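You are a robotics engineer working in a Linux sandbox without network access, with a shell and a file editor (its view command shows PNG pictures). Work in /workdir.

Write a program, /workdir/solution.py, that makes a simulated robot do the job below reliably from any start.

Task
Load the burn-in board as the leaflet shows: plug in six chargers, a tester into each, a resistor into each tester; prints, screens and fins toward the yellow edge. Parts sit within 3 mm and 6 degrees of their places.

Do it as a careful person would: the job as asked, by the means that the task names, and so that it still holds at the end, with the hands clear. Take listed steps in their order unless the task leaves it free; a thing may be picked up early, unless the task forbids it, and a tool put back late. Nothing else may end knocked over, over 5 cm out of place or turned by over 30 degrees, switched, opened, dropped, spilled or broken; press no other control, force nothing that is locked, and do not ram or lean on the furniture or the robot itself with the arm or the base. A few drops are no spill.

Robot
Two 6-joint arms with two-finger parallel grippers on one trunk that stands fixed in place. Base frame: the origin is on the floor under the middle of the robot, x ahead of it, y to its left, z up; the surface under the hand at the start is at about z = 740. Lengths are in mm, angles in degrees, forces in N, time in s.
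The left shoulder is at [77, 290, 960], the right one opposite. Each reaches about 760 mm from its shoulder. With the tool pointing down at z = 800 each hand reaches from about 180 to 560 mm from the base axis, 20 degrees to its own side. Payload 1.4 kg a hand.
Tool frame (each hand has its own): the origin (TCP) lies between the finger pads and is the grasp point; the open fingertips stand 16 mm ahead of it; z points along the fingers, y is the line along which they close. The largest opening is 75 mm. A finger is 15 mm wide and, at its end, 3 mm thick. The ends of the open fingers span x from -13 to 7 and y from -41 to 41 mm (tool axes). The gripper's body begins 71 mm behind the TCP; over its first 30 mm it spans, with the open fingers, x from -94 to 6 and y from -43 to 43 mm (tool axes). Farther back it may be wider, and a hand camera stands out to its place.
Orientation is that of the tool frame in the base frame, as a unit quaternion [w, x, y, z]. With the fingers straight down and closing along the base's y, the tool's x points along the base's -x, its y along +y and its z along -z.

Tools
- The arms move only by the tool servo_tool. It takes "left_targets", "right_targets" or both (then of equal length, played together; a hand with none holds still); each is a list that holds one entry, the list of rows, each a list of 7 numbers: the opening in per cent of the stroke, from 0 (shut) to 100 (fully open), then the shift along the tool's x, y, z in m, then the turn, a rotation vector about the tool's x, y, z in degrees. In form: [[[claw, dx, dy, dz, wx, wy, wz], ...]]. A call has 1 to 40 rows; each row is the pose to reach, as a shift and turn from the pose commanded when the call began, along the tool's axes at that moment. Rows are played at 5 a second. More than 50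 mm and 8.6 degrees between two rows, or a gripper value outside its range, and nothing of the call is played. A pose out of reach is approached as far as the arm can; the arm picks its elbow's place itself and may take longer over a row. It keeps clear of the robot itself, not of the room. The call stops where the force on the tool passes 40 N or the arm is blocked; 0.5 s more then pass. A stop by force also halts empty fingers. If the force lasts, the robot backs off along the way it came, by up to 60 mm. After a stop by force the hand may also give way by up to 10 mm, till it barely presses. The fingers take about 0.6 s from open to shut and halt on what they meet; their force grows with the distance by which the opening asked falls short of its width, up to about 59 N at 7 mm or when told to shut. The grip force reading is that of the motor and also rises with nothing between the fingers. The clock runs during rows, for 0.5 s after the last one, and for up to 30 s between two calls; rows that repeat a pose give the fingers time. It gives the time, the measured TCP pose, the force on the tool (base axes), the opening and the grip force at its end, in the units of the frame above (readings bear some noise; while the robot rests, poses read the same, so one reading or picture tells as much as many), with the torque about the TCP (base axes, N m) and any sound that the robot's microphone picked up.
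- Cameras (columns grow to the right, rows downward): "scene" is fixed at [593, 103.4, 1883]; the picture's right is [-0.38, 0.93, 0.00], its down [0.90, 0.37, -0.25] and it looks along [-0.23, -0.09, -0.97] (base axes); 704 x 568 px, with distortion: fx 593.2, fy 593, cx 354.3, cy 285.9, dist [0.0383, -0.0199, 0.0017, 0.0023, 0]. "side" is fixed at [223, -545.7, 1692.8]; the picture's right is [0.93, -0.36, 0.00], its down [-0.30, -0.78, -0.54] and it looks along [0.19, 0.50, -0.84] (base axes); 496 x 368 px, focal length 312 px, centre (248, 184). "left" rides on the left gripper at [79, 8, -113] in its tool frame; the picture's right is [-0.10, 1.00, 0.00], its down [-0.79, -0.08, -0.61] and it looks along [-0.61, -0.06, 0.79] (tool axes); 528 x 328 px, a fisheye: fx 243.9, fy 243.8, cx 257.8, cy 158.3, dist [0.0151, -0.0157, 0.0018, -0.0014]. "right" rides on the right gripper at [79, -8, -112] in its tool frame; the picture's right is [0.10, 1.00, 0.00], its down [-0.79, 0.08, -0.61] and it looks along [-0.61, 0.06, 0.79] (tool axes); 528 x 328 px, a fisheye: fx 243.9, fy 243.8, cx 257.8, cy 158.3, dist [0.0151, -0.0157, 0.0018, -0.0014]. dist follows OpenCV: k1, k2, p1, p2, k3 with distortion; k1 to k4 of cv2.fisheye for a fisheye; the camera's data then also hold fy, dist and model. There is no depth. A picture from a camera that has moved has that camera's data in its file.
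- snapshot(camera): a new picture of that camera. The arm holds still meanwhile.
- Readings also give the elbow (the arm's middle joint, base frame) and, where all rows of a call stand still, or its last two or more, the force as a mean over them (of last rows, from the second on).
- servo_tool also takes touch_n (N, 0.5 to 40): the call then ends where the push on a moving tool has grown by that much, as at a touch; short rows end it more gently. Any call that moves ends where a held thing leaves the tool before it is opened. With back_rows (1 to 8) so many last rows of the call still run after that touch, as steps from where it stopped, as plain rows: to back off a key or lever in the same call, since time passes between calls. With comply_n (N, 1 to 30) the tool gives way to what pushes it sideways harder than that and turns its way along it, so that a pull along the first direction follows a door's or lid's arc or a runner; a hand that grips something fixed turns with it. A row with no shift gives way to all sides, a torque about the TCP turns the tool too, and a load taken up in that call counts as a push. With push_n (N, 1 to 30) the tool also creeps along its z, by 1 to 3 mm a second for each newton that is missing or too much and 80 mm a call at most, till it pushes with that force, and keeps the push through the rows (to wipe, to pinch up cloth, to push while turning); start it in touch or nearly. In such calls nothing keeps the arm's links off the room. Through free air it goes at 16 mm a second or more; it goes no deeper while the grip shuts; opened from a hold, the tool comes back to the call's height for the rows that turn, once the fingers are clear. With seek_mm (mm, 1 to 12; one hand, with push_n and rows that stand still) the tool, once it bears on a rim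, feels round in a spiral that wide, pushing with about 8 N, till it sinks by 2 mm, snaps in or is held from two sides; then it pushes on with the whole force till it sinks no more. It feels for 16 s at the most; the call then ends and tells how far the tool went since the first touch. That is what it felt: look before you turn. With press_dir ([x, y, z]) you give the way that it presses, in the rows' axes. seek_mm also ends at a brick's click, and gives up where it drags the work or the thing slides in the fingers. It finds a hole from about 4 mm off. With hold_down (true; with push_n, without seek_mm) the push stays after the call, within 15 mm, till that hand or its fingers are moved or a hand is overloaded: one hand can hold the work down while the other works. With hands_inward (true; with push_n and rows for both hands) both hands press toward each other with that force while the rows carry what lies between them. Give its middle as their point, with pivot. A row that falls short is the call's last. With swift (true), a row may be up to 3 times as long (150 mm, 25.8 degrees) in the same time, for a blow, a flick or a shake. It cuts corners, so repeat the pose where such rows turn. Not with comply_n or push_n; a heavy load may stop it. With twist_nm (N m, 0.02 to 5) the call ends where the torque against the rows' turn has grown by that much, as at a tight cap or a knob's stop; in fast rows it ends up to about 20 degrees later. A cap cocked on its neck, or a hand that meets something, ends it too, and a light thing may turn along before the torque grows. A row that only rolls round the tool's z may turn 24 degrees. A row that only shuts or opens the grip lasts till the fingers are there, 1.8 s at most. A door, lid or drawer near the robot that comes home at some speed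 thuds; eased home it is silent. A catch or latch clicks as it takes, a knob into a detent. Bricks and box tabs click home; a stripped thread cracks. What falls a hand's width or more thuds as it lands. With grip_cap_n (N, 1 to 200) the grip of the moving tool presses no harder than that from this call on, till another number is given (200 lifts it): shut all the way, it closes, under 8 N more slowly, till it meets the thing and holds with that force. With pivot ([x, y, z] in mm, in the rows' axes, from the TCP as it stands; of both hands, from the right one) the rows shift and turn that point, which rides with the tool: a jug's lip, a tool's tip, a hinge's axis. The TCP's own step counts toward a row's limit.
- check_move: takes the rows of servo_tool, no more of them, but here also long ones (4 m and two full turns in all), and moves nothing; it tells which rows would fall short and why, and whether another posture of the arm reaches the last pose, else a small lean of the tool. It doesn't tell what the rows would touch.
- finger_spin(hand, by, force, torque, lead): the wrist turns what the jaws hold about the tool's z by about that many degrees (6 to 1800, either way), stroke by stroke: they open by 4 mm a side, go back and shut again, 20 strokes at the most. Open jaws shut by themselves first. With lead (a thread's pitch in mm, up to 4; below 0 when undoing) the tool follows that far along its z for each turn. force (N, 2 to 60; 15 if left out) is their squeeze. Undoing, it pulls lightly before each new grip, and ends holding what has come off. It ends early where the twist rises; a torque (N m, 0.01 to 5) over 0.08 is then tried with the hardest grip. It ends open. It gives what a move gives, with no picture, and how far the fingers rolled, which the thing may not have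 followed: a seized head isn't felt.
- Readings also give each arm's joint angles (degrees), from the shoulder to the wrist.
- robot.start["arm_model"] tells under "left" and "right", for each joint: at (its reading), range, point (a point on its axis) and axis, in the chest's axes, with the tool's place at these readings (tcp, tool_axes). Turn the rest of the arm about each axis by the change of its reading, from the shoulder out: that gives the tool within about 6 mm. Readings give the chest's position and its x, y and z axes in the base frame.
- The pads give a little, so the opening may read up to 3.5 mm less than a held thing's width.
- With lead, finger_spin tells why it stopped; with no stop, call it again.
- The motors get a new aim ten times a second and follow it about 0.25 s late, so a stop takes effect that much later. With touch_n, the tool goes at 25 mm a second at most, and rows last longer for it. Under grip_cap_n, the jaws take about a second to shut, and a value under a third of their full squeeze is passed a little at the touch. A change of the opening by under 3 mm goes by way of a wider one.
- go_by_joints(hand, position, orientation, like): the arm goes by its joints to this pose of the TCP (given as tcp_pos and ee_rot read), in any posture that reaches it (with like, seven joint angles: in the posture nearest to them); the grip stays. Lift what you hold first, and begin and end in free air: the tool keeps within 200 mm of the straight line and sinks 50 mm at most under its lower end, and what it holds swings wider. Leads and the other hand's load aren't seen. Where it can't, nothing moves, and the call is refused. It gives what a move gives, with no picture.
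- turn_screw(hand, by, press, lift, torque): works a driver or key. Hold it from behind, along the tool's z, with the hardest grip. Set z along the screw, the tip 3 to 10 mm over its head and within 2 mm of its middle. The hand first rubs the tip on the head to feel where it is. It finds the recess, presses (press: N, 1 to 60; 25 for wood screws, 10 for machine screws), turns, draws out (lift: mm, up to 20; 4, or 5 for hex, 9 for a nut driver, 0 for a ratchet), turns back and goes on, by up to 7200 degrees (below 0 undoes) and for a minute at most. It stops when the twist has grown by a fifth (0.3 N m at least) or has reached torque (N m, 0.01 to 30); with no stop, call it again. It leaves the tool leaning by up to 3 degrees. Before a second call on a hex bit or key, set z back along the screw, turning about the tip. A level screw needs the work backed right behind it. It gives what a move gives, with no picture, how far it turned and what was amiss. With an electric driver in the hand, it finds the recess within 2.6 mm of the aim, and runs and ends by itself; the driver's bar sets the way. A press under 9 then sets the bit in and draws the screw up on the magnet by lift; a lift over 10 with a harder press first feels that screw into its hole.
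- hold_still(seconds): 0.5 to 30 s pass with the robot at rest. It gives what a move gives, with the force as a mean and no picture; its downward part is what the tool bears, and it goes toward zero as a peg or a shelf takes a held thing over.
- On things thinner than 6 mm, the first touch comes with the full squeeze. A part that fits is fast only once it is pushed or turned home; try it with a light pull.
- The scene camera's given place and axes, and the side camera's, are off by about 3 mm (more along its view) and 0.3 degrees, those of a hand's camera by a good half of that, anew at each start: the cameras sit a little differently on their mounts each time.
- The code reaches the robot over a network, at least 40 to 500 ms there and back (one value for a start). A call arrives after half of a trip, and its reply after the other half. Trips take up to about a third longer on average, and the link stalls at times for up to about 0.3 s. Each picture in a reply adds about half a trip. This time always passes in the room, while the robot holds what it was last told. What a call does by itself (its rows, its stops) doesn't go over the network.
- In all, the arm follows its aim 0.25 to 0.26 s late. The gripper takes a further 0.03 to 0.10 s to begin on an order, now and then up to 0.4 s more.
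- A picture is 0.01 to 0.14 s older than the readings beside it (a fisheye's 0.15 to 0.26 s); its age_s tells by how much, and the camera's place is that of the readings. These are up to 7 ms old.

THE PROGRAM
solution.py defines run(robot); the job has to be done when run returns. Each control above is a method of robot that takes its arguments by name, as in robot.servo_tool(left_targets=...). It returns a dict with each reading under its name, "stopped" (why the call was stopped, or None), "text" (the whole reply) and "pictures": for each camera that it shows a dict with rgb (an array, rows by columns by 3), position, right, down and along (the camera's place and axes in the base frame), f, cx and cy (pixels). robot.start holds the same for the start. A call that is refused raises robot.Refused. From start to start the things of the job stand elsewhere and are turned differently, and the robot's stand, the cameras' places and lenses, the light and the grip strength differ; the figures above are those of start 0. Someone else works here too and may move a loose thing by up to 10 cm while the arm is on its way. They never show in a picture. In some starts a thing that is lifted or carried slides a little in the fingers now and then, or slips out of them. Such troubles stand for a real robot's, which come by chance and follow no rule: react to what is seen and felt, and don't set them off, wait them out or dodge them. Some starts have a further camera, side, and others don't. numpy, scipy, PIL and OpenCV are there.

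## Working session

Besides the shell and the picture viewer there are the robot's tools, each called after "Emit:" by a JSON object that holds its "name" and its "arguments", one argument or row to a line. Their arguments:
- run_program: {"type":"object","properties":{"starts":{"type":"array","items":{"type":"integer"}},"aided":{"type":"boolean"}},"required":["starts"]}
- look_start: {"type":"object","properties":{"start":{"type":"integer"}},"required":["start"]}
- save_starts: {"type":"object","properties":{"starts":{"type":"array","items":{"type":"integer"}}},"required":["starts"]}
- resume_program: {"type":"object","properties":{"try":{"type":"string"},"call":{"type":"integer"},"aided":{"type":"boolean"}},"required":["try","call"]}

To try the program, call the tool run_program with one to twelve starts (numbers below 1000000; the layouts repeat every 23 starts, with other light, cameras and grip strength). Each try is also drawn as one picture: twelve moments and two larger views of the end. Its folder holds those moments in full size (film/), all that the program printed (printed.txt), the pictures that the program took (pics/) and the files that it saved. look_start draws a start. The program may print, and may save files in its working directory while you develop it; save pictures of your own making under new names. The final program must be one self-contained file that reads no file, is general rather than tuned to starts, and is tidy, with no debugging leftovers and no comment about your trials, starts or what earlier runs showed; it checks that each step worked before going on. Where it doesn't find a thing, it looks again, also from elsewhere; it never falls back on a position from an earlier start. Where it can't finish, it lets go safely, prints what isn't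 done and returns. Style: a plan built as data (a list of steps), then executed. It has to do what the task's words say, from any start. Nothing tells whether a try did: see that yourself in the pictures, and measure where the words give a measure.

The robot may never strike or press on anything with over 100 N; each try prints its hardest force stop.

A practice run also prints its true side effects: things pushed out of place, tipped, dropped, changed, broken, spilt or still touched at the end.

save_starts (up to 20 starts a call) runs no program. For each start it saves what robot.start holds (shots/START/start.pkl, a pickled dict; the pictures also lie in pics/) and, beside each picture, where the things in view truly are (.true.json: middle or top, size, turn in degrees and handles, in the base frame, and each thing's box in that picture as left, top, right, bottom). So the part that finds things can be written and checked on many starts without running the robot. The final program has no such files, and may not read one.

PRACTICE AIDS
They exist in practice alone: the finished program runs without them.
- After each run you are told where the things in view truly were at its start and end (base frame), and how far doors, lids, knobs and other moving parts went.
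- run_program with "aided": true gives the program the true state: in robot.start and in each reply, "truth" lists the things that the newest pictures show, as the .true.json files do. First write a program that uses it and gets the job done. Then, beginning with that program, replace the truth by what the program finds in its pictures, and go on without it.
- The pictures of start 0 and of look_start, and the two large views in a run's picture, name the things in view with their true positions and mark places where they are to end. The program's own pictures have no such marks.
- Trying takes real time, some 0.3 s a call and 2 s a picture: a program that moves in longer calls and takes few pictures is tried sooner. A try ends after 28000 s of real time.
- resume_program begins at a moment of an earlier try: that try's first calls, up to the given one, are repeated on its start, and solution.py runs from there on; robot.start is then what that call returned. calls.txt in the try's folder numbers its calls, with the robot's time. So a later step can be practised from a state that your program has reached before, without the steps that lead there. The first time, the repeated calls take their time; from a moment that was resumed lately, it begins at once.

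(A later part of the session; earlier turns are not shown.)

```bash
cd /workdir && wc -l dev/*.py && cat dev/base.py dev/kin.py
```

```text
   426 dev/arm.py
    39 dev/ba.py
    43 dev/base.py
     9 dev/c.py
    13 dev/c2.py
    21 dev/c3.py
    11 dev/chk.py
    16 dev/e1.py
    20 dev/e2.py
    28 dev/e3.py
    11 dev/e4.py
    17 dev/e5.py
    13 dev/e6.py
    14 dev/e7.py
    21 dev/e8.py
    11 dev/e9.py
    71 dev/exp.py
    12 dev/f1.py
    17 dev/f10.py
    24 dev/f2.py
    10 dev/f3.py
    21 dev/f4.py
    16 dev/f5.py
    14 dev/f6.py
     9 dev/f7.py
    16 dev/f8.py
     8 dev/f9.py
     4 dev/full.py
    15 dev/g1.py
    17 dev/g2.py
    41 dev/g3.py
    33 dev/g4.py
    11 dev/g5.py
    49 dev/geo.py
   286 dev/job.py
    32 dev/k1.py
    26 dev/k2.py
     9 dev/k3.py
    27 dev/kin.py
    16 dev/lib.py
    16 dev/m.py
    14 dev/m2.py
    36 dev/p1.py
     9 dev/plot.py
    20 dev/pr.py
    16 dev/s1.py
    21 dev/s2.py
    16 dev/sl.py
    20 dev/stat.py
     8 dev/t1.py
    25 dev/t2.py
    13 dev/t3.py
    13 dev/v.py
   307 dev/vis.py
  2031 total
import pickle
from itertools import product
import numpy as np, cv2
from scipy.spatial.transform import Rotation as Rot

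DOWN = np.diag([-1.0, 1.0, -1.0])
def rot(v): return Rot.from_rotvec(np.radians(v)).as_matrix()
def rotvec(R): return np.degrees(Rot.from_matrix(R).as_rotvec())
def pose(p=(0,0,0), R=None):
    T = np.eye(4); T[:3,3] = p
    if R is not None: T[:3,:3] = R
    return T
inv = np.linalg.inv
def apply(T, P): return np.asarray(P, float) @ T[:3,:3].T + T[:3,3]
def read_pose(r, hand):
    w,x,y,z = r[hand+'_ee_rot']
    return pose(r[hand+'_tcp_pos'], Rot.from_quat([x,y,z,w]).as_matrix())
def cam_pose(pic):
    R = np.array([pic['right'], pic['down'], pic['along']], float).T
    u,_,vt = np.linalg.svd(R)
    return pose(pic['position'], u@vt)
def project(pic, P):
    P = np.asarray(P, float); x,y,z = P[...,0],P[...,1],P[...,2]
    k = list(pic.get('dist', [0]*5))
    if pic.get('model') == 'fisheye':
        r = np.hypot(x,y)+1e-9; t = np.arctan2(r,z); t2=t*t
        s = t*(1+t2*(k[0]+t2*(k[1]+t2*(k[2]+t2*k[3]))))/r
        u,v = x*s, y*s
    else:
        a,b = x/z,y/z; r2=a*a+b*b; s=1+r2*(k[0]+r2*(k[1]+r2*k[4]))
        u=a*s+2*k[2]*a*b+k[3]*(r2+2*a*a); v=b*s+k[2]*(r2+2*b*b)+2*k[3]*a*b
    return np.stack([pic['f']*u+pic['cx'], pic.get('fy',pic['f'])*v+pic['cy']],-1)
def rays(pic, uv):
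    uv=np.asarray(uv,float).reshape(-1,1,2)
    K=np.array([[pic['f'],0,pic['cx']],[0,pic.get('fy',pic['f']),pic['cy']],[0,0,1.]])
    d=np.array(pic.get('dist',[0]*5),float)
    n=(cv2.fisheye.undistortPoints(uv,K,d) if pic.get('model')=='fisheye' else cv2.undistortPoints(uv,K,d)).reshape(-1,2)
    n=np.c_[n,np.ones(len(n))]
    return n/np.linalg.norm(n,axis=1,keepdims=True)
def on_plane(pic, uv, z, T=None):
    T = cam_pose(pic) if T is None else T
    d = rays(pic,uv)@T[:3,:3].T
    return T[:3,3]+d*((z-T[2,3])/d[:,2])[:,None]
SIDE = {'left': 1.0, 'right': -1.0}
AXES = np.array([[0,0,1],[0,1,0],[0,1,0],[0,1,0],[0,0,1],[1,0,0]], float)
POINTS = np.array([[0,0,0],[20,0,0],[20,0,264],[265,0,324],[339,0,324],[339,0,324]], float)
TOOL0 = pose([505.3,0,280], np.array([[0,0,1],[0,1,0],[-1,0,0]], float))
QLO = np.array([-140,-85,-72,-87,-87,-117.]); QHI = np.array([140,115,84,87,87,117.])
def shoulder(hand): return np.array([60, 300*SIDE[hand], 960.])
def fk(hand, q, jac=False):
    T = pose(shoulder(hand)); ax=[]; pt=[]
    for w,p,a in zip(AXES,POINTS,q):
        ax.append(T[:3,:3]@w); pt.append(apply(T,p))
        R = rot(w*a); T = T@pose(p-R@p,R)
    T = T@TOOL0
    if not jac: return T
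    ax=np.array(ax)
    return T, np.vstack([np.cross(ax, T[:3,3]-np.array(pt)).T, ax.T])
def ik(hand, T):
    W = apply(T,[-44,0,-166.3])-shoulder(hand)
    q1 = np.degrees(np.arctan2(W[1],W[0]))
    phi,q5,q6 = Rot.from_matrix(rot([0,0,-q1])@T[:3,:3]@TOOL0[:3,:3].T).as_euler('YZX',degrees=True)
    r = np.hypot(W[0],W[1])-20-74*np.cos(np.radians(phi)); z = W[2]+74*np.sin(np.radians(phi))
    a,b = 264.,np.hypot(245,60); d = np.clip(np.hypot(r,z), a-b+1, a+b-0.01)
    q2 = np.degrees(np.arctan2(r,z)-np.arccos((a*a+d*d-b*b)/(2*a*d)))
    q3 = 180-np.degrees(np.arccos((a*a+b*b-d*d)/(2*a*b))+np.arctan2(245,60))
    return np.array([q1,q2,q3,phi-q2-q3,q5,q6])
def read_q(r, hand):
    a = r[hand+'_joint angles']; s = SIDE[hand]
    return np.array([-s*a[0],a[1],a[3]-90,a[4],s*(a[5]-90),-s*a[6]])
```

```bash
cd /workdir && cat dev/vis.py
```

```text
from scipy.spatial import ConvexHull

TABLE_Z, TABLE_RGB = 740.0, (62, 90, 72)


class Solid:
    """A convex piece: its corners, its colour, and the edges that are looked for."""

    def __init__(self, corners, rgb, edges=()):
        corners = np.asarray(corners, float)
        self.planes = np.unique(ConvexHull(corners).equations.round(6), axis=0)
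        self.centre = (corners.min(0) + corners.max(0)) / 2
        self.radius = np.linalg.norm(corners - self.centre, axis=1).max()
        self.corners, self.rgb, self.edges = corners, np.array(rgb, float), list(edges)


def prism(x, y, z0, z1, sx, sy, rgb, r=0.0, step=2.0, weight=1.0, channels=(1, 1, 1)):
    """An upright prism over a rectangle with corners of radius r; a thin one is a print."""
    ring = []
    for k, (a, b) in enumerate([(1, 1), (-1, 1), (-1, -1), (1, -1)]):
        for t in np.radians(90 * k + (np.linspace(0, 90, 4) if r else np.zeros(1))):
            ring.append([x + a * (sx / 2 - r) + r * np.cos(t), y + b * (sy / 2 - r) + r * np.sin(t), 0])
    ring, up = np.array(ring), np.array([0, 0, 1.0])
    side = np.roll(ring, -1, 0) - ring
    out = unit(np.cross(side, up))
    edges = []
    for i, p in enumerate(ring):
        lines = [(p + z1 * up, side[i], out[i], up, False)]
        if z1 - z0 > 0.5:
            lines += [(p + z0 * up, side[i], out[i], -up, False),
                      (p + z0 * up, (z1 - z0) * up, out[i], out[i - 1], r > 0)]
        for a, d, n1, n2, smooth in lines:
            length = np.linalg.norm(d)
            if weight and length > 0.9 and (sx > 0.5 or a[0] < x):
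                n = max(1, int(length / step + 0.4567))
                edges += [np.r_[a + d * (k + 0.5) / n, d / length, n1, n2, smooth, weight, channels] for k in range(n)]
    return Solid(np.vstack([ring + z0 * up, ring + z1 * up]), rgb, edges)


def unit(v):
    return v / np.maximum(np.linalg.norm(v, axis=-1, keepdims=True), 1e-9)


class Shape:
    def __init__(self, solids):
        self.solids = solids
        self.edges = np.array([e for s in solids for e in s.edges]).reshape(-1, 17)
        corners = np.vstack([s.corners for s in solids])
        self.centre, self.half = (corners.min(0) + corners.max(0)) / 2, np.ptp(corners, axis=0) / 2
        self.radius = np.linalg.norm(corners - self.centre, axis=1).max()


def near_ball(ball, origin, dirs):
    to = ball.centre - origin
    gap = to @ to - ball.radius ** 2
    return np.flatnonzero(dirs @ to > (np.sqrt(gap) if gap > 0 else -np.inf))


def cast(items, dirs):
    """Follow rays from the camera among items (shape, pose in the camera): depth, colour, item."""
    depth, rgb, who = np.full(len(dirs), np.inf), np.tile(np.array(TABLE_RGB, float), (len(dirs), 1)), np.full(len(dirs), -1)
    for k, (shape, T) in enumerate(items):
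        origin, local = -T[:3, 3] @ T[:3, :3], dirs @ T[:3, :3]
        some = near_ball(shape, origin, local)
        local = local[some]
        for solid in shape.solids if len(some) else ():
            sub = near_ball(solid, origin, local)
            if not len(sub):
                continue
            slope = local[sub] @ solid.planes[:, :3].T + 1e-12
            t = -(solid.planes[:, :3] @ origin + solid.planes[:, 3]) / slope
            entry = np.where(slope < 0, t, -np.inf)
            near, ids = entry.max(1), some[sub]
            hit = (near > 0) & (near < np.where(slope > 0, t, np.inf).min(1)) & (near < depth[ids])
            ids = ids[hit]
            depth[ids], who[ids] = near[hit], k
            rgb[ids] = solid.rgb * (0.72 + 0.28 * solid.planes[entry[hit].argmax(1), 2:3])
    return depth, rgb, who


def skew(P):
    return np.cross(np.eye(3), P[..., None, :])


def twist(v):
    return pose(v[:3], rot(v[3:]))


def untwist(T):
    return np.r_[T[:3, 3], rotvec(T[:3, :3])]


def adjoint(T):
    R = T[:3, :3]
    return np.block([[R, np.radians(skew(T[:3, 3]) @ R)], [np.zeros((3, 3)), R]])


class Picture:
    """One camera picture with its lens."""

    def __init__(self, data):
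        self.data, self.pose = data, cam_pose(data)
        rgb = np.asarray(data['rgb'], np.float32)
        mat = rgb[(rgb[..., 1] > 1.22 * rgb[..., 0]) & (rgb[..., 1] > 1.07 * rgb[..., 2]) & (rgb[..., 1] > 55)]
        gain = TABLE_RGB / np.median(mat, 0) if len(mat) > 2000 else 1
        self.rgb = np.ascontiguousarray(rgb * gain, np.float32)
        self.linear = (self.rgb / 255) ** GAMMA

    def project(self, P):
        return project(self.data, P)

    def rays(self, uv):
        return rays(self.data, uv)

    def inside(self, P, margin=3):
        uv, (h, w) = self.project(P), self.rgb.shape[:2]
        return ((uv > margin).all(-1) & (uv < [w - 1 - margin, h - 1 - margin]).all(-1)
                & (unit(P)[..., 2] > 0.54))

    def normals(self, P, D):
        uv = self.project(P)
        along = self.project(P + 0.1 * D) - uv
        return uv, unit(along)[:, ::-1] * [1, -1], np.linalg.norm(along, axis=1) * 10

    def gradient(self, P, normal):
        """Pixels that points move along their normals for each mm in the camera's axes."""
        uv = self.project(P)
        return np.stack([((self.project(P + 0.01 * e) - uv) * normal).sum(1) * 100 for e in np.eye(3)], 1)


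GAMMA = 1.7


def sample(image, uv):
    shape = uv.shape[:-1]
    flat = uv.reshape(shape[0], -1, 2).astype(np.float32)
    return cv2.remap(image, flat, None, cv2.INTER_LINEAR, borderMode=cv2.BORDER_REPLICATE).reshape(*shape, -1)


def hues(rgb):
    """Brightness and two colour differences, all as logarithms."""
    r, g, b = np.moveaxis(np.log(np.asarray(rgb, np.float32) + 25), -1, 0)
    return np.stack([(r + g + b) / 3, 2.5 * (r - g), 2 * ((r + g) / 2 - b)], -1)


def mismatch(seen, want):
    """How far hues are from the expected ones; a vivid colour is given more room, since gloss pales it."""
    vivid = (want[..., 1:] ** 2).sum(-1, keepdims=True)
    return ((seen - want) ** 2 / (1 + vivid * [4, 1.5, 1.5])).sum(-1)


def visible_edges(pic, items, wanted, masks=()):
    """The edge points of the wanted items that should show, and the colours on their two sides."""
    rows = []
    for k in wanted:
        shape, T = items[k]
        e = shape.edges
        view = -T[:3, 3] @ T[:3, :3] - e[:, :3]
        a, b = (e[:, 6:9] * view).sum(1) > 0, (e[:, 9:12] * view).sum(1) > 0
        ids = np.flatnonzero(np.where(e[:, 12] > 0, a != b, a | b))
        e = e[ids]
        rows.append(np.c_[np.full(len(e), k), e[:, :6], e[:, 13], apply(T, e[:, :3]), e[:, 3:6] @ T[:3, :3].T, ids, e[:, 14:]])
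    e = np.vstack(rows)
    e = e[pic.inside(e[:, 8:11])]
    if not len(e):
        return None
    uv, normal, scale = pic.normals(e[:, 8:11], e[:, 11:14])
    probes = uv[:, None] + normal[:, None] * np.array([-1.6, -0.25, 0.25, 1.6])[:, None]
    depth, rgb, who = cast(items, pic.rays(probes))
    depth, rgb, who = depth.reshape(-1, 4), rgb.reshape(-1, 4, 3), who.reshape(-1, 4)
    distance = np.linalg.norm(e[:, 8:11], axis=1)[:, None]
    own = who == e[:, :1]
    seen = (own & (abs(depth - distance) < 0.015 * distance))[:, 1:3].any(1)
    seen &= (own | (depth > distance - 12)).all(1) & ~np.isin(who, masks).any(1)
    contrast = np.linalg.norm(rgb[:, 2] - rgb[:, 1], axis=1)
    clutter = np.linalg.norm(rgb[:, [0, 3]] - rgb[:, [1, 2]], axis=2).max(1)
    keep = seen & (contrast > 30)
    weight = e[:, 7] * np.where(clutter > 0.3 * contrast, 0.3, 1) * np.minimum(scale, 1) ** 0.5
    tint = np.linalg.norm(hues(rgb[:, 2]) - hues(rgb[:, 1]), axis=1)
    return dict(item=e[keep, 0].astype(int), point=e[keep, 1:4], tangent=e[keep, 4:7], weight=weight[keep],
                sure=((who[:, 1:3] >= 0).all(1) & (tint > 0.45))[keep],
                sides=rgb[keep, 1:3], id=e[keep, 14].astype(int), channels=e[keep, 15:])


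def match_edges(pic, uv, normal, sides, channels, reach):
    """Look along each normal for the step between the expected colours: its offset and its worth."""
    t = np.arange(-reach - 2, reach + 2.01, 0.5)
    line = uv[:, None] + normal[:, None] * t[:, None]
    along = (normal[:, ::-1] * [0.7, -0.7])[:, None]
    profile = sum(sample(pic.linear, line + k * along) for k in (-1, 0, 1)) / 3
    shown = 255 * profile ** (1 / GAMMA)
    step = unit((sides[:, 1] - sides[:, 0]) * channels)
    value = np.einsum('ntc,nc->nt', profile, step)
    rise = (value[:, 5:-1] + value[:, 4:-2] - value[:, 2:-4] - value[:, 1:-5]) + 0.5 * (value[:, 6:] - value[:, :-6])
    left, mid, right = rise[:, :-2], rise[:, 1:-1], rise[:, 2:]
    height = np.einsum('ntc,nc->nt', shown[:, 7:-1] - shown[:, 1:-7], step)
    seen, want = hues(shown), hues(sides)
    off = (((seen[:, :-8] - want[:, :1]) ** 2 + (seen[:, 8:] - want[:, 1:]) ** 2) * [0.7, 1, 1]).sum(2)
    worth = np.clip(height / 45, 0, None) ** 0.5 * np.exp(-off / 1.2) * (mid >= left) * (mid > right) * (height > 7)
    best = (worth * np.exp(-0.5 * (t[4:-4] / reach) ** 2)).argmax(1)
    i = np.arange(len(uv)), best
    shift = 0.25 * (left[i] - right[i]) / np.minimum(left[i] - 2 * mid[i] + right[i], -1e-9)
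    return t[4:-4][best] + np.clip(shift, -0.5, 0.5), np.minimum(height[i] / 45, 1) * (worth[i] > 0.08)


def fit_edges(pic, items, wanted, place, spread, masks=(), reaches=(6, 3, 1.5), start=None):
    """Fit parameters, with a prior of the given spread about zero, so that edges meet the picture's.

    place(x) gives for each wanted item its pose in the camera and that pose's own twist per parameter.
    """
    x = np.zeros(len(spread)) if start is None else start.copy()
    items, prior = list(items), np.diag(1 / np.asarray(spread, float) ** 2)
    for reach in reaches:
        for k, (T, _) in zip(wanted, place(x)):
            items[k] = items[k][0], T
        e = visible_edges(pic, items, wanted, masks)
        if e is None or len(e['item']) < 10:
            return None
        groups = [np.flatnonzero(e['item'] == k) for k in wanted]
        P, D, J = np.zeros_like(e['point']), np.zeros_like(e['point']), np.zeros((len(e['item']), len(x)))
        for turn in range(6):
            placed = place(x)
            for g, (T, _) in zip(groups, placed):
                P[g], D[g] = apply(T, e['point'][g]), e['tangent'][g] @ T[:3, :3].T
            if turn % 3 == 0:
                uv, normal, _ = pic.normals(P, D)
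                offset, worth = match_edges(pic, uv, normal, e['sides'], e['channels'], reach)
                found = uv + normal * offset[:, None]
            miss = ((found - pic.project(P)) * normal).sum(1)
            slope = pic.gradient(P, normal)
            for g, (T, M) in zip(groups, placed):
                a = slope[g] @ T[:3, :3]
                J[g] = np.c_[a, np.radians(np.cross(e['point'][g], a))] @ M
            scale = reach * (0.45 if turn < 2 else 0.25)
            w = (e['weight'] * worth / (0.3 + 0.7 * scale)) ** 2 / (1 + (miss / scale) ** 2)
            H = (J.T * w) @ J + prior
            dx = np.linalg.solve(H, (J.T * w) @ miss - prior @ x)
            x, miss = x + dx, miss - J @ dx
    good = (worth > 0) & (abs(miss) < 0.8)
    votes = np.where(e['sure'], 1, 0.25)
    return dict(x=x, cov=inv(H), good=np.array([(good * votes)[g].sum() for g in groups]), count=np.array([votes[g].sum() for g in groups]),
                e=e, miss=miss, worth=worth, found=found, normal=normal, J=J, w=w, P=P, slope=slope, H=H)


def fit_colours(pic, items, wanted, masks, frame, spread, rounds=8, tries=400):
    """The twist of the wanted items, in the given frame, by which their colours best meet the picture's."""
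    h, w = pic.rgb.shape[:2]
    grid = np.stack(np.meshgrid(np.arange(1, w, 3), np.arange(1, h, 3)), -1)
    dirs = pic.rays(grid)
    hidden = cast([items[k] for k in masks], dirs)[2] >= 0
    free = cv2.resize((~hidden & (dirs[:, 2] > 0.52)).reshape(grid.shape[:2]).astype(np.float32), (w, h))
    free[[0, -1]] = free[:, [0, -1]] = 0
    depth, rgb, who = cast([items[k] for k in wanted], dirs)
    on = np.flatnonzero((who >= 0) & (dirs[:, 2] > 0.52))
    if len(on) < 60:
        return np.eye(4)
    rng = np.random.default_rng(0)
    kinds, kind = np.unique(rgb[on].round(-1), axis=0, return_inverse=True)
    chance = np.bincount(kind.ravel())[kind.ravel()] ** -0.5
    on = rng.choice(on, 350, p=chance / chance.sum())
    P, want = apply(inv(frame), dirs[on] * depth[on, None]), hues(rgb[on])
    seen, spread = hues(pic.rgb), np.asarray(spread, float)
    guesses = np.vstack([np.zeros(6), rng.normal(size=(4 * tries, 6)) * spread])
    for blur in np.geomspace(4, 1, rounds):
        image = np.dstack([cv2.GaussianBlur(seen, (0, 0), blur), free])
        moved = apply(frame, P @ rot(-guesses[:, 3:]) + guesses[:, None, :3])
        got = sample(image, pic.project(moved))
        gap = got[..., :3] - want
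        gap[..., 0] -= np.clip((gap[..., 0] * got[..., 3]).mean(1, keepdims=True), -0.3, 0.3)
        cost = (got[..., 3] * (np.minimum((gap ** 2).sum(2), 0.5) - 0.22)).mean(1) + 0.001 * ((guesses / spread) ** 2).sum(1)
        elite = guesses[np.argsort(cost)[:20]]
        a, b, c = rng.integers(20, size=(3, tries))
        guesses = np.vstack([elite, elite[a // 2] + 0.5 * (elite[b] - elite[c]) + 0.02 * spread * rng.normal(size=(tries, 6))])
    return twist(elite[0])


def find_on_table(pic, items):
    """Where on the table a group of items (shape, pose in the group) stands, and how badly it matches."""
    cell, to_camera = 4.0, inv(pic.pose)

    def plane(xs, ys):
        return apply(to_camera, np.stack(np.meshgrid(xs, ys, [TABLE_Z + 35], indexing='ij'), -1)[:, :, 0])

    xs, ys = np.arange(240, 860, cell), np.arange(-680, 680, cell)
    seen, shown = hues(sample(pic.rgb, pic.project(plane(xs, ys)))), pic.inside(plane(xs, ys))
    n = int(items[0][0].radius / cell) + 6
    patch, costs = cell * np.arange(-n, n + 1), {}
    x, y, yaw = 520, 0, 0
    for turns in (range(-72, 73, 6), range(-4, 5)):
        found = []
        for turn in turns:
            T = to_camera @ pose([x, y, TABLE_Z], rot([0, 0, yaw + turn]))
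            _, rgb, who = cast([(shape, T @ local) for shape, local in items], unit(plane(x + patch, y + patch)).reshape(-1, 3))
            near = cv2.dilate((who >= 0).reshape(len(patch), -1).astype(np.uint8), np.ones((5, 5), np.uint8))
            rgb = (rgb / 8).round().reshape(*near.shape, 3) * 8
            total = weight = 0
            for colour in np.unique(rgb[near > 0], axis=0):
                if tuple(colour) not in costs:
                    gap = mismatch(seen, hues(colour))
                    costs[tuple(colour)] = np.where(shown, np.minimum(gap / 0.35, 1), 0.8).astype(np.float32)
                kernel = (near * (rgb == colour).all(2)).astype(np.float32)
                total = total + cv2.filter2D(costs[tuple(colour)], -1, kernel) / kernel.sum() ** 0.5
                weight += kernel.sum() ** 0.5
            i, j = np.unravel_index(total.argmin(), total.shape)
            found.append((total[i, j] / weight, xs[i], ys[j], yaw + turn))
        cost, x, y, yaw = min(found)
    return pose([x, y, TABLE_Z], rot([0, 0, yaw])), cost
```

```bash
cd /workdir && cat dev/geo.py
```

```text
G = dict(sh=37.1, sw=75.4, sl=429.5, pl=55.9, yz1=10.0, yz0=-0.1, hole=6.2, ch=51.4, cw=45.9, cd=26.1, cr=4.7, bw=36.0, bz0=37.7, bz1=45.8, slw=12.6, sld=5.1, th=44.1, tw=23.2, td=12.8, scw=18.0, scz0=4.8, scz1=32.7, siw=15.2, siz0=6.4, siz1=31.0, rimw=15.1, rimd=8.1, tpw=12.2, tpd=4.1, rh=43.7, rpz0=6.1, rpx=4.3, rpw=29.9, gx=-2.1, gd=11.6, gw=21.4, gz0=7.6, gz1=41.4, fw=17.8, fd=10.8, cth=24.3, ctw=195.8, ctd=103.2, rah=13.7, raw=295.9, rad=39.8, rth=14.7, rtw=155.7, rtd=94.9, pin=18.5, pind=3.8, usb=8.1, usr=9.0, usw=12.1, rsw=13.6, rsd=5.9, csw=25.8, csd=6.3, zcb=37.4, zct=24.9, ztb=89.0, ztt=13.7, zrb=134.1, zrt=14.2, zrr=14.9)
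def shapes(G):
    g = type('g', (), G)
    ys = 175 - 70 * np.arange(6)
    S = {}
    S['board'] = Shape([prism(0, 0, 0, g.sh, g.sw, g.sl, (44, 51, 58), step=8, weight=0.7),
                 prism(-g.sw/2 - 0.05, 0, g.yz0, g.yz1, 0.1, g.sl, (100, 85, 14), step=6)]
                + [prism(0, y, g.sh, g.sh + 0.05, g.pl, g.pl, (150, 153, 147), r=3, step=4) for y in ys]
                + [prism(0, y + d, g.sh, g.sh + 0.1, g.hole, g.hole, (25, 25, 25), r=g.hole/2-0.01) for y in ys for d in (-9.5, 9.5)])
    S['charger'] = Shape([prism(0, 0, 0, g.ch, g.cd, g.cw, (170, 175, 176), r=g.cr),
                 prism(-g.cd/2 - 0.05, 0, g.bz0, g.bz1, 0.1, g.bw, (125, 160, 50), step=1.5),
                 prism(0, 0, g.ch, g.ch + 0.05, g.sld, g.slw, (60, 60, 60))]
                + [prism(0, d, -g.pin, 0, g.pind, g.pind, (45, 50, 50), r=g.pind/2-0.01, weight=0.7) for d in (-9.5, 9.5)])
    S['tester'] = Shape([prism(0, 0, 0, g.th, g.td, g.tw, (36, 39, 42)),
                 prism(-g.td/2 - 0.05, 0, g.scz0, g.scz1, 0.1, g.scw, (50, 100, 140), step=1.5, channels=(-5, 0, 1)),
                 prism(-g.td/2 - 0.1, 0, g.siz0, g.siz1, 0.1, g.siw, (125, 165, 185), step=1.5, channels=(1, 0, -0.15)),
                 prism(0, 0, g.th, g.th + 0.05, g.rimd, g.rimw, (110, 115, 115), step=1.5),
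                 prism(0, 0, g.th, g.th + 0.1, g.tpd, g.tpw, (8, 8, 8), step=1.5),
                 prism(0, 0, -g.usb, 0, 4.5, g.usw, (85, 105, 90), weight=0.7)])
    S['resistor'] = Shape([prism(g.gx, 0, g.gz0, g.gz1, g.gd, g.gw, (95, 80, 24), step=1.5),
                 prism(g.rpx, 0, g.rpz0, g.rh, 1.6, g.rpw, (10, 34, 18), step=1.5),
                 prism(0, 0, 0, g.gz0, g.fd, g.fw, (18, 19, 20), step=1.5),
                 prism(0, 0, -g.usr, 0, 4.5, g.usw, (85, 105, 90), weight=0.7)])
    S['chargers'] = Shape([prism(0, 0, 0, g.cth, g.ctd, g.ctw, (32, 54, 84), step=4)]
                + [prism(x, y, g.cth, g.cth + 0.05, g.csd, g.csw, (12, 24, 40)) for x, y in SLOTS['chargers']])
    S['testers'] = Shape([prism(0, 0, 0, g.rah, g.rad, g.raw, (135, 136, 118), step=4)]
                + [prism(x, y, g.rah, g.rah + 0.05, g.rsd, g.rsw, (52, 52, 42), step=1.5) for x, y in SLOTS['testers']])
    S['resistors'] = Shape([prism(0, 0, 0, g.rth, g.rtd, g.rtw, (36, 37, 38), step=4)])
    return S
SEAT_KEY = {('charger', 'board'): 'zcb', ('charger', 'chargers'): 'zct', ('tester', 'board'): 'ztb', ('tester', 'testers'): 'ztt',
            ('resistor', 'board'): 'zrb', ('resistor', 'testers'): 'zrt', ('resistor', 'resistors'): 'zrr'}
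SLOTS = {'board': [(0, 175 - 70 * k) for k in range(6)],
         'chargers': [(x, y) for x in (-31, 31) for y in (68, 0, -68)],
         'testers': [(0, 125 - 50 * k) for k in range(6)],
         'resistors': [(x, y) for x in (-29, 29) for y in (55, 0, -55)]}
def gripper(width):
    """The fingers and the rail that they ride on, in the tool's frame."""
    grey = (42, 43, 43)
    pieces = [([(4, 0, 17), (-4, 0, 16.3), (-8.6, 0, 11), (-24.5, 0, -11), (8, 0, -11), (6, 2.7, 15), (6, 8.2, -11)],
               [(1, 0), (2, 3), (5, 6)]),
              ([(-24.5, 0, -11), (8, 0, -11), (6, 8.2, -11), (6, 29, -58), (-62, 0, -68), (12, 0, -68), (-62, 20, -68)], [])]
    solids = [Solid([(x, y, z) for x in (-60, 10) for y in (-45, 45) for z in (-60, -90)], grey)]
    for side in (-1, 1):
        for corners, lines in pieces:
            c = (np.array(corners, float) + [0, width / 2, 0]) * [1, side, 1]
            edges = [np.r_[c[a] + t * (c[b] - c[a]), unit(c[b] - c[a]), 1, 0, 0, 1, 0, 0, 0, 1, 1, 1, 1]
                     for a, b in lines for t in np.linspace(0.1, 0.9, int(np.linalg.norm(c[b] - c[a]) / 1.5))]
            solids.append(Solid(c, grey, edges))
    return Shape(solids)
```

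```bash
cd /workdir && cat dev/arm.py
```

```text
class Trouble(Exception):
    """A step cannot go on as planned."""


class Lost(Trouble):
    """A station is not where it was."""


class Slid(Trouble):
    """A part has slid so far in the fingers that the arm can't bring it to its seat."""


class Dropped(Trouble):
    """A part has left the fingers."""


def worth(fit):
    return 2 * fit['good'].sum() - fit['count'].sum() if fit else 0


def share(fit):
    return fit['good'].sum() / max(fit['count'].sum(), 20) if fit else 0


SAG = np.array([0, -0.2, -0.2, 0, 0, 0])


class Kind:
    def __init__(self, **kw): self.__dict__.update(kw)


KINDS = {'charger': Kind(tray='chargers', width=46, height=G['ch'], plug=19.5, opening=59, hold=(-3, 0, 37), shelf='board', forces=(16, 25, 28, 31, 33)),
         'tester': Kind(tray='testers', width=23, height=G['th'], plug=9.5, opening=41, hold=(-3, 0, 27), shelf='testers', forces=(14, 21, 25, 28)),
         'resistor': Kind(tray='resistors', width=30, height=G['rh'], plug=9.5, opening=46, hold=(1.5, 0, 27), shelf='testers', forces=(14, 21, 25, 28))}
SHAPES = shapes(G)
PLAY = np.array([0.4, 0.4, 0.1, 0.7, 1.0, 2.0])
CREEP, SLIDE = np.array([0.4, 0.2, 0.4, 0.5, 1.0, 0.5]), np.array([5, 0.5, 5, 1, 10, 2.0])


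class Part:
    def __init__(self, kind, station, slot):
        self.kind, self.spec = kind, KINDS[kind]
        self.stand(station, slot)

    def stand(self, station, slot):
        self.station, self.slot, self.play, self.spread, self.home = station, slot, np.zeros(6), PLAY, False
        if (self.kind, station) == ('resistor', 'board'):
            self.spread = PLAY * [2.5, 2, 1, 1.4, 1.4, 1]
        self.seat = seat(self.kind, station, slot)

    @property
    def pose(self):
        return self.seat @ twist(self.play)


def seat(kind, station, slot):
    return pose([*SLOTS[station][slot], G[SEAT_KEY[kind, station]]])


class World:
    def __init__(self):
        self.stations = {}
        self.parts = [Part(kind, spec.tray, slot) for kind, spec in KINDS.items() for slot in range(6)]

    def on(self, station):
        return [part for part in self.parts if part.station == station]

    def items(self, station, T=np.eye(4)):
        return [(SHAPES[station], T)] + [(SHAPES[part.kind], T @ part.pose) for part in self.on(station)]


class Calibration:
    """Learns from the hand's pictures how the arm's true pose differs from its readings (a Kalman filter)."""

    JOINTS, LOCAL, TOOL = slice(0, 42), slice(42, 48), slice(48, 54)
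    STATIONS = {name: slice(54 + 6 * k, 60 + 6 * k) for k, name in enumerate(SLOTS)}
    LOCAL_SPREAD, STATION_SPREAD = np.array([0.3, 0.3, 0.4, 0.5, 0.5, 0.5]), np.array([6, 6, 0.5, 0.05, 0.05, 1.5])

    def __init__(self, hand):
        self.hand, self.middle = hand, np.array([-15 * SIDE[hand], 35, 0, 25, 0, 0])
        joints = np.outer([1.5, 3, 5, 5, 4, 6], [1] + [0.12] * 6).ravel()
        self.cov = np.diag(np.r_[joints, self.LOCAL_SPREAD, 2, 2, 2, 1, 1, 1, np.tile(self.STATION_SPREAD, 4)] ** 2)
        self.x, self.last = np.zeros(len(self.cov)), self.middle

    def terms(self, q):
        return np.r_[1, (q - self.middle) / 30]

    def memory(self, q):
        return np.exp(-np.linalg.norm(q - self.last) / 40)

    def offsets(self, q):
        return self.x[self.JOINTS].reshape(6, 7) @ self.terms(q) + self.memory(q) * self.x[self.LOCAL]

    def tool(self, q):
        return fk(self.hand, q + self.offsets(q)) @ twist(self.x[self.TOOL])

    def joints(self, T):
        q = true = ik(self.hand, T @ inv(twist(self.x[self.TOOL])))
        for _ in range(4):
            q = true - self.offsets(q)
        return q

    def shift(self, station):
        return twist(self.x[self.STATIONS[station]])

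    def forget(self, station):
        k = self.STATIONS[station]
        self.x[k] = self.cov[k] = self.cov[:, k] = 0
        self.cov[k, k] = np.diag(self.STATION_SPREAD ** 2)

    def slopes(self, q, station, frame):
        T, J = fk(self.hand, q + self.offsets(q), True)
        J = np.vstack([np.radians(T[:3, :3].T @ J[:3]), T[:3, :3].T @ J[3:]])
        H = np.zeros((6, len(self.x)))
        H[:, self.JOINTS], H[:, self.LOCAL], H[:, self.TOOL] = np.kron(J, self.terms(q)), J, np.eye(6)
        H[:, self.STATIONS[station]] = -adjoint(inv(self.tool(q)) @ frame)
        return H

    def doubt(self, q, station, frame):
        H = self.slopes(q, station, frame)
        return np.sqrt(np.diag(H @ self.cov @ H.T))

    def arrive(self, q, station):
        if station != 'board':
            k = self.STATIONS[station]
            self.cov[k, k] += np.diag(self.STATION_SPREAD ** 2) / 100
        keep = np.ones(len(self.x))
        keep[self.LOCAL] = kept = self.memory(q)
        self.x, self.cov, self.last = keep * self.x, np.outer(keep, keep) * self.cov, q
        self.cov[self.LOCAL, self.LOCAL] += np.diag(self.LOCAL_SPREAD ** 2) * (1.3 - kept ** 2)

    def learn(self, q, station, frame, seen):
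        H = self.slopes(q, station, frame)
        news, noise = untwist(inv(self.tool(q)) @ frame @ seen), np.diag([0.01] * 3 + [0.005] * 3)
        surprise = news @ inv(H @ self.cov @ H.T + noise) @ news
        if surprise > 40:
            TRACE('surprise', round(surprise))
            k = self.STATIONS[station]
            self.cov[k, k] += np.diag([30, 30, 0, 0, 0, 15]) ** 2 * (station != 'board')
        gain = self.cov @ H.T @ inv(H @ self.cov @ H.T + noise)
        self.x = self.x + gain @ news
        self.cov = self.cov - gain @ H @ self.cov
        self.cov = (self.cov + self.cov.T) / 2


def between(A, B, step, turn):
    """Poses along the straight way from A to B, the last being B."""
    v = untwist(inv(A) @ B)
    n = int(max(1, np.ceil(np.linalg.norm(v[:3]) / step), np.ceil(np.linalg.norm(v[3:]) / turn)))
    return [A @ twist(v * k / n) for k in range(1, n + 1)]


def up(height):
    return pose([0, 0, height])


class Arm:
    STIFFNESS = np.array([80, 80, 80, 18, 18, 18])

    def __init__(self, robot, hand, world):
        self.robot, self.hand, self.world = robot, hand, world
        self.opening, self.other, self.snapped = 75.0, None, False
        self.take(robot.start)
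        self.aim, self.aim_known = self.motors, False
        self.mount = self.given_mount = inv(self.reading) @ cam_pose(robot.start['pictures'][hand])
        self.calibration = Calibration(hand)
        self.breakaway = np.full((2, 2), 2.0)
        self.held = self.grip = self.load = None

    def take(self, reply):
        self.reply, self.reading = reply, read_pose(reply, self.hand)
        self.snapped |= 'snap' in str(reply.get('heard'))
        TRACE('heard', self)

    @property
    def motors(self):
        return ik(self.hand, self.reading)

    @property
    def q(self):
        """The links' angles: the motors', less the play and the give of the gears."""
        q = self.motors
        lead = self.aim - q
        return q - [0.13 * np.tanh(lead[0] / 0.1) + 0.12 * lead[0], 0.07 * lead[1], 0, 0, 0, 0]

    @property
    def slack(self):
        """The aim at which no joint is strained and the base joint rests against one side of its play."""
        q = self.q
        return q + np.eye(6)[0] * np.copysign(0.42, self.aim[0] - q[0])

    @property
    def width(self):
        return self.reply[self.hand + '_grip_width']

    @property
    def force(self):
        return np.array(self.reply[self.hand + '_ft_force'])

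    @property
    def tool(self):
        return self.calibration.tool(self.q)

    def frame(self, station):
        return self.world.stations[station] @ self.calibration.shift(station)

    def strain(self, T):
        """How near a pose is to the ends of the arm's reach and joints: 0 is easy, over 1 is too near."""
        q = self.calibration.joints(T)
        elbow = q[2] + min(self.calibration.offsets(q)[2], 0)
        room = np.linalg.norm((T @ self.mount)[:2, 3] - shoulder(self.hand)[:2])
        return max(0, ((-25 - elbow) / 35) ** 3, 1.25 - np.r_[np.delete(q - QLO, 2), QHI - q].min() / 20, (170 - room) / 45)

    def jump(self, q):
        """Command joint angles outright; this also settles what the command is after a stop."""
        T = fk(self.hand, q)
        x, y, z, w = Rot.from_matrix(T[:3, :3]).as_quat().tolist()
        try:
            self.take(self.robot.go_by_joints(hand=self.hand, position=T[:3, 3].tolist(), orientation=[w, x, y, z]))
        except self.robot.Refused as why:
            TRACE('REFUSED', why)
            return
        self.aim, self.aim_known = (self.motors, False) if self.reply['stopped'] else (q, True)

    def play(self, aims):
        """Play joint aims as rows; tell whether all were reached."""
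        if not self.aim_known:
            self.jump(self.aim)
        path = [fk(self.hand, self.aim)]
        for q in aims:
            path += between(path[-1], fk(self.hand, np.clip(q, QLO, QHI)), 45, 7.5)
        for first in range(1, len(path), 40):
            rows = [[self.opening / 0.75, *(untwist(inv(path[first - 1]) @ T) / [1000, 1000, 1000, 1, 1, 1]).tolist()] for T in path[first:first + 40]]
            self.take(self.robot.servo_tool(**{self.hand + '_targets': [rows]}))
            if self.reply['stopped'] or 'out of reach' in self.reply['text']:
                TRACE('STOP', self.reply['stopped'] or self.reply['text'].split('out of reach')[1][:130])
                for arm in (self, self.other):
                    arm.take(self.reply)
                    arm.aim, arm.aim_known = arm.motors, False
                self.check_grip()
                return False
        self.aim = np.clip(aims[-1], QLO, QHI)
        return True

    def friction(self, q):
        return np.array([0.6, 0.6 + 0.025 * max(q[1], 0), 1.0, 1.3, 1.2, 0.7])

    def move(self, *goals, step=35):
        """Go straight through true poses, each joint's aim leading by as much as its friction holds it back."""
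        T, last, aims = self.tool, self.q, []
        lean = np.sign(self.aim[0] - last[0])
        for goal in goals:
            way = between(T, goal, step, 5)
            for T in way:
                q = self.calibration.joints(T)
                sense = np.clip((q - last) * len(way) / 0.3, -1, 1)
                lean = np.sign(sense[0]) if abs(sense[0]) > 0.3 else lean
                sense[0] = lean * max(abs(sense[0]), 0.7)
                aims += list(np.linspace(last, q, 2 + int(abs(q - last).max() / 8))[1:] + SAG + self.friction(q) * sense)
                last = q
        return self.play(aims + aims[-1:] * 2)

    def reach(self, goal, step=10):
        """Go up or down to a pose, stopping rather short of it, and make up the height with the shoulder."""
        sense = np.sign(goal[2, 3] - self.tool[2, 3])
        self.move(up(2 - 2 * sense) @ goal, step=step)
        for _ in range(3):
            short = goal[2, 3] - self.tool[2, 3]
            TRACE('short', round(short, 1))
            if short * sense < 2.5 + sense:
                break
            self.play([self.aim + np.eye(6)[1] * np.clip(short, -8, 15) / self.levers(np.zeros(3))[2, 1]] * 2)

    def levers(self, point):
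        """How far a point of the tool goes for a degree of each joint."""
        J = fk(self.hand, self.q + self.calibration.offsets(self.q), True)[1]
        return np.radians(J[:3] + np.cross(J[3:].T, self.tool[:3, :3] @ point).T)

    def nudge(self, point, target, way, tolerance, pulses=8):
        """Pulse the wrist until a point of the tool lies on the line through the target along the given way."""
        flat = np.c_[np.eye(2), -np.asarray(way)[:2] / way[2]]
        for _ in range(pulses):
            miss = flat @ (target - apply(self.tool, point))
            if np.linalg.norm(miss) < tolerance:
                break
            levers = flat @ self.levers(point)[:, 3:5]
            wanted = np.clip(inv(levers) @ miss, -2, 2)
            wanted *= abs(wanted) * np.linalg.norm(levers, axis=0) > 0.6 * tolerance
            case = [0, 1], (wanted > 0).astype(int)
            pulse = np.sign(wanted) * self.breakaway[case] + 1.1 * wanted + 0.5 * np.tanh(wanted / 0.6)
            slack = self.slack
            self.play([slack + np.r_[0, 0, 0, turn, 0] for turn in (pulse, wanted, wanted)])
            got = inv(levers) @ (miss - flat @ (target - apply(self.tool, point)))
            TRACE('pulse', self, wanted, pulse, got)
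            short = (wanted - got) * np.sign(wanted)
            self.breakaway[case] = np.clip(self.breakaway[case] + 0.4 * short / (abs(wanted) + abs(got) + 0.1), 1.2, 3.2)

    def bearing(self, force):
        """How far the joints' aims must lead for the load to bear down with this force."""
        return np.degrees(np.degrees(-self.levers(self.load[:3, 3])[2]) * force / 1000 / self.STIFFNESS)

    def land(self, sink):
        """Lower the shoulder by about so many mm, and bear down lightly."""
        q = self.slack
        lowered = np.eye(6)[1] * (self.friction(q)[1] - sink / self.levers(self.load[:3, 3])[2, 1])
        self.play([q + lowered * k for k in (0.7, 0.85, 1, 1.1)] + [q + lowered + self.bearing(force) for force in (3, 4.2, 5, 5)])

    def press(self, force):
        """Bear down for a second, and ease off."""
        self.play([self.slack + self.bearing(force * k) for k in (0.6, 0.85, 1, 1, 1, 1, 1, 1, 0.05, 0.05)])

    def relax(self):
        self.play([self.slack])

    def fingers(self, opening):
        self.opening = opening
        self.play([self.slack] * 4)

    def picture(self):
        for _ in range(3):
            pic, before = Picture(self.robot.snapshot(camera=self.hand)['pictures'][self.hand]), self.reading
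            self.reading = pic.pose @ inv(self.given_mount)
            if np.linalg.norm((self.reading - before)[:3, 3]) < 1.5:
                break
        return pic

    def find_fingers(self):
        def place(x):
            T = inv(self.mount @ twist(x))
            return [(T, -adjoint(inv(T)))]

        fit = fit_edges(self.picture(), [(gripper(self.width), inv(self.mount))], [0], place, [1.5, 1.5, 2.5, 0.2, 0.2, 0.2], (), (6, 4, 2))
        TRACE('fingers', fit and (fit['x'].round(1), fit['good'], fit['count']))
        if fit and fit['good'][0] > 0.5 * fit['count'][0]:
            self.mount = self.mount @ twist(fit['x'])
            return True
        return False

    def scene(self, station, tool):
        """All that the camera may see with the tool at this pose in the station: the gripper, its load, the station, the rest."""
        items = [(gripper(self.width), inv(self.mount))]
        if self.held:
            items.append((SHAPES[self.held.kind], inv(self.mount) @ self.load))
        T = inv(tool @ self.mount)
        items += self.world.items(station, T)
        for other in self.world.stations:
            if other != station:
                items += self.world.items(other, T @ inv(self.frame(station)) @ self.frame(other))
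        return items

    def fit(self, pic, station, tool):
        """Fit the tool's pose in a station: first with its parts as last seen, then with each part free in its seat."""
        parts, first = self.world.on(station), 2 if self.held else 1
        plays = np.ravel([part.play for part in parts])

        def place(x):
            blocks = (x if len(x) > 6 else np.r_[x, plays]).reshape(-1, 6)
            T, placed = inv(tool @ twist(blocks[0])), []
            for k, local in enumerate([np.eye(4)] + [part.seat @ twist(b) for part, b in zip(parts, blocks[1:])]):
                M = np.eye(6, len(x), 6 * k)
                M[:, :6] = -adjoint(inv(T @ local))
                placed.append((inv(self.mount) @ T @ local, M))
            return placed

        items, wanted, spread = self.scene(station, tool), range(first, first + 1 + len(parts)), [8, 8, 8, 3, 3, 3]
        rigid = fit_edges(pic, items, wanted, place, spread, range(first), (6, 3))
        spread = np.concatenate([spread] + [part.spread for part in parts])
        return rigid and fit_edges(pic, items, wanted, place, spread, range(first), (2.5, 1.5), np.r_[rigid['x'], plays])

    def fit_load(self, pic, items, grip, spread, reaches):
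        def place(x):
            return [(inv(self.mount) @ twist(x) @ grip, adjoint(inv(grip)))]

        return fit_edges(pic, items, [1], place, spread, [0], reaches)

    def track_load(self, pic, items):
        """Find the held part anew, since it may have slid in the fingers."""
        fit = self.fit_load(pic, items, self.grip, CREEP, (1.5, 1.5))
        if share(fit) < 0.66 or (abs(fit['x']) > 1.5 * CREEP).any():
            for grip in (self.load, fit_colours(pic, items, [1], [0], inv(self.mount), SLIDE) @ self.load):
                slid = self.fit_load(pic, items, grip, SLIDE, (3, 2, 1.5))
                TRACE('slid?', round(share(fit), 2), round(share(slid), 2), slid and untwist(twist(slid['x']) @ grip @ inv(self.grip)))
                if share(slid) > share(fit) + 0.05:
                    self.grip = twist(slid['x']) @ grip
                    fit = dict(slid, x=np.zeros(6))
        TRACE('load', fit)
        if share(fit) < 0.35:
            raise Trouble(f'the {self.held.kind} does not show between the fingers')
        self.load = twist(fit['x']) @ self.grip

    def check_grip(self):
        if self.held and self.width < self.held.spec.width - 6:
            raise Dropped(f'the {self.held.kind} slipped out')

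    def look(self, station):
        """Take a picture, learn from it where the tool and its load are in the station, and return the parts that don't show."""
        self.check_grip()
        pic, q, frame = self.picture(), self.q, self.frame(station)
        self.calibration.arrive(q, station)
        doubt, expected = self.calibration.doubt(q, station, frame), inv(frame) @ self.tool
        parts, first, best = self.world.on(station), 2 if self.held else 1, None
        for widen in (0, 1, 3, 6):
            tool = expected
            for spread in [(min(doubt[:3].max(), 10) + 2 * widen, min(doubt[3:].max(), 4) + widen / 2), (3, 1.5)] if widen else ():
                tool = tool @ inv(fit_colours(pic, self.scene(station, tool), range(first, first + 1 + len(parts)), range(first), inv(self.mount), np.repeat(spread, 3)))
            fit = self.fit(pic, station, tool)
            TRACE('look', self, pic, station, tool, fit, widen, share(fit))
            if share(fit) < 0.55 or worth(fit) <= worth(best):
                continue
            if (abs(untwist(inv(expected) @ tool @ twist(fit['x'][:6]))) > 3 * doubt + np.repeat([14, 6], 3)).any():
                continue
            best, seen = fit, tool @ twist(fit['x'][:6])
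            missing = [part for part, good, count in zip(parts, fit['good'][1:], fit['count'][1:]) if count > 25 and good < 0.3 * count]
            if fit['good'][0] >= 0.6 * fit['count'][0] and share(fit) > (0.8 if doubt.max() > 5 and not widen else 0.68) and (widen or not missing):
                break
        if not best:
            raise Lost(station)
        self.calibration.learn(q, station, frame, seen)
        for part, play in zip(parts, best['x'][6:].reshape(-1, 6)):
            if part not in missing:
                part.play = play
        if self.held:
            self.track_load(pic, self.scene(station, seen))
        return missing
```

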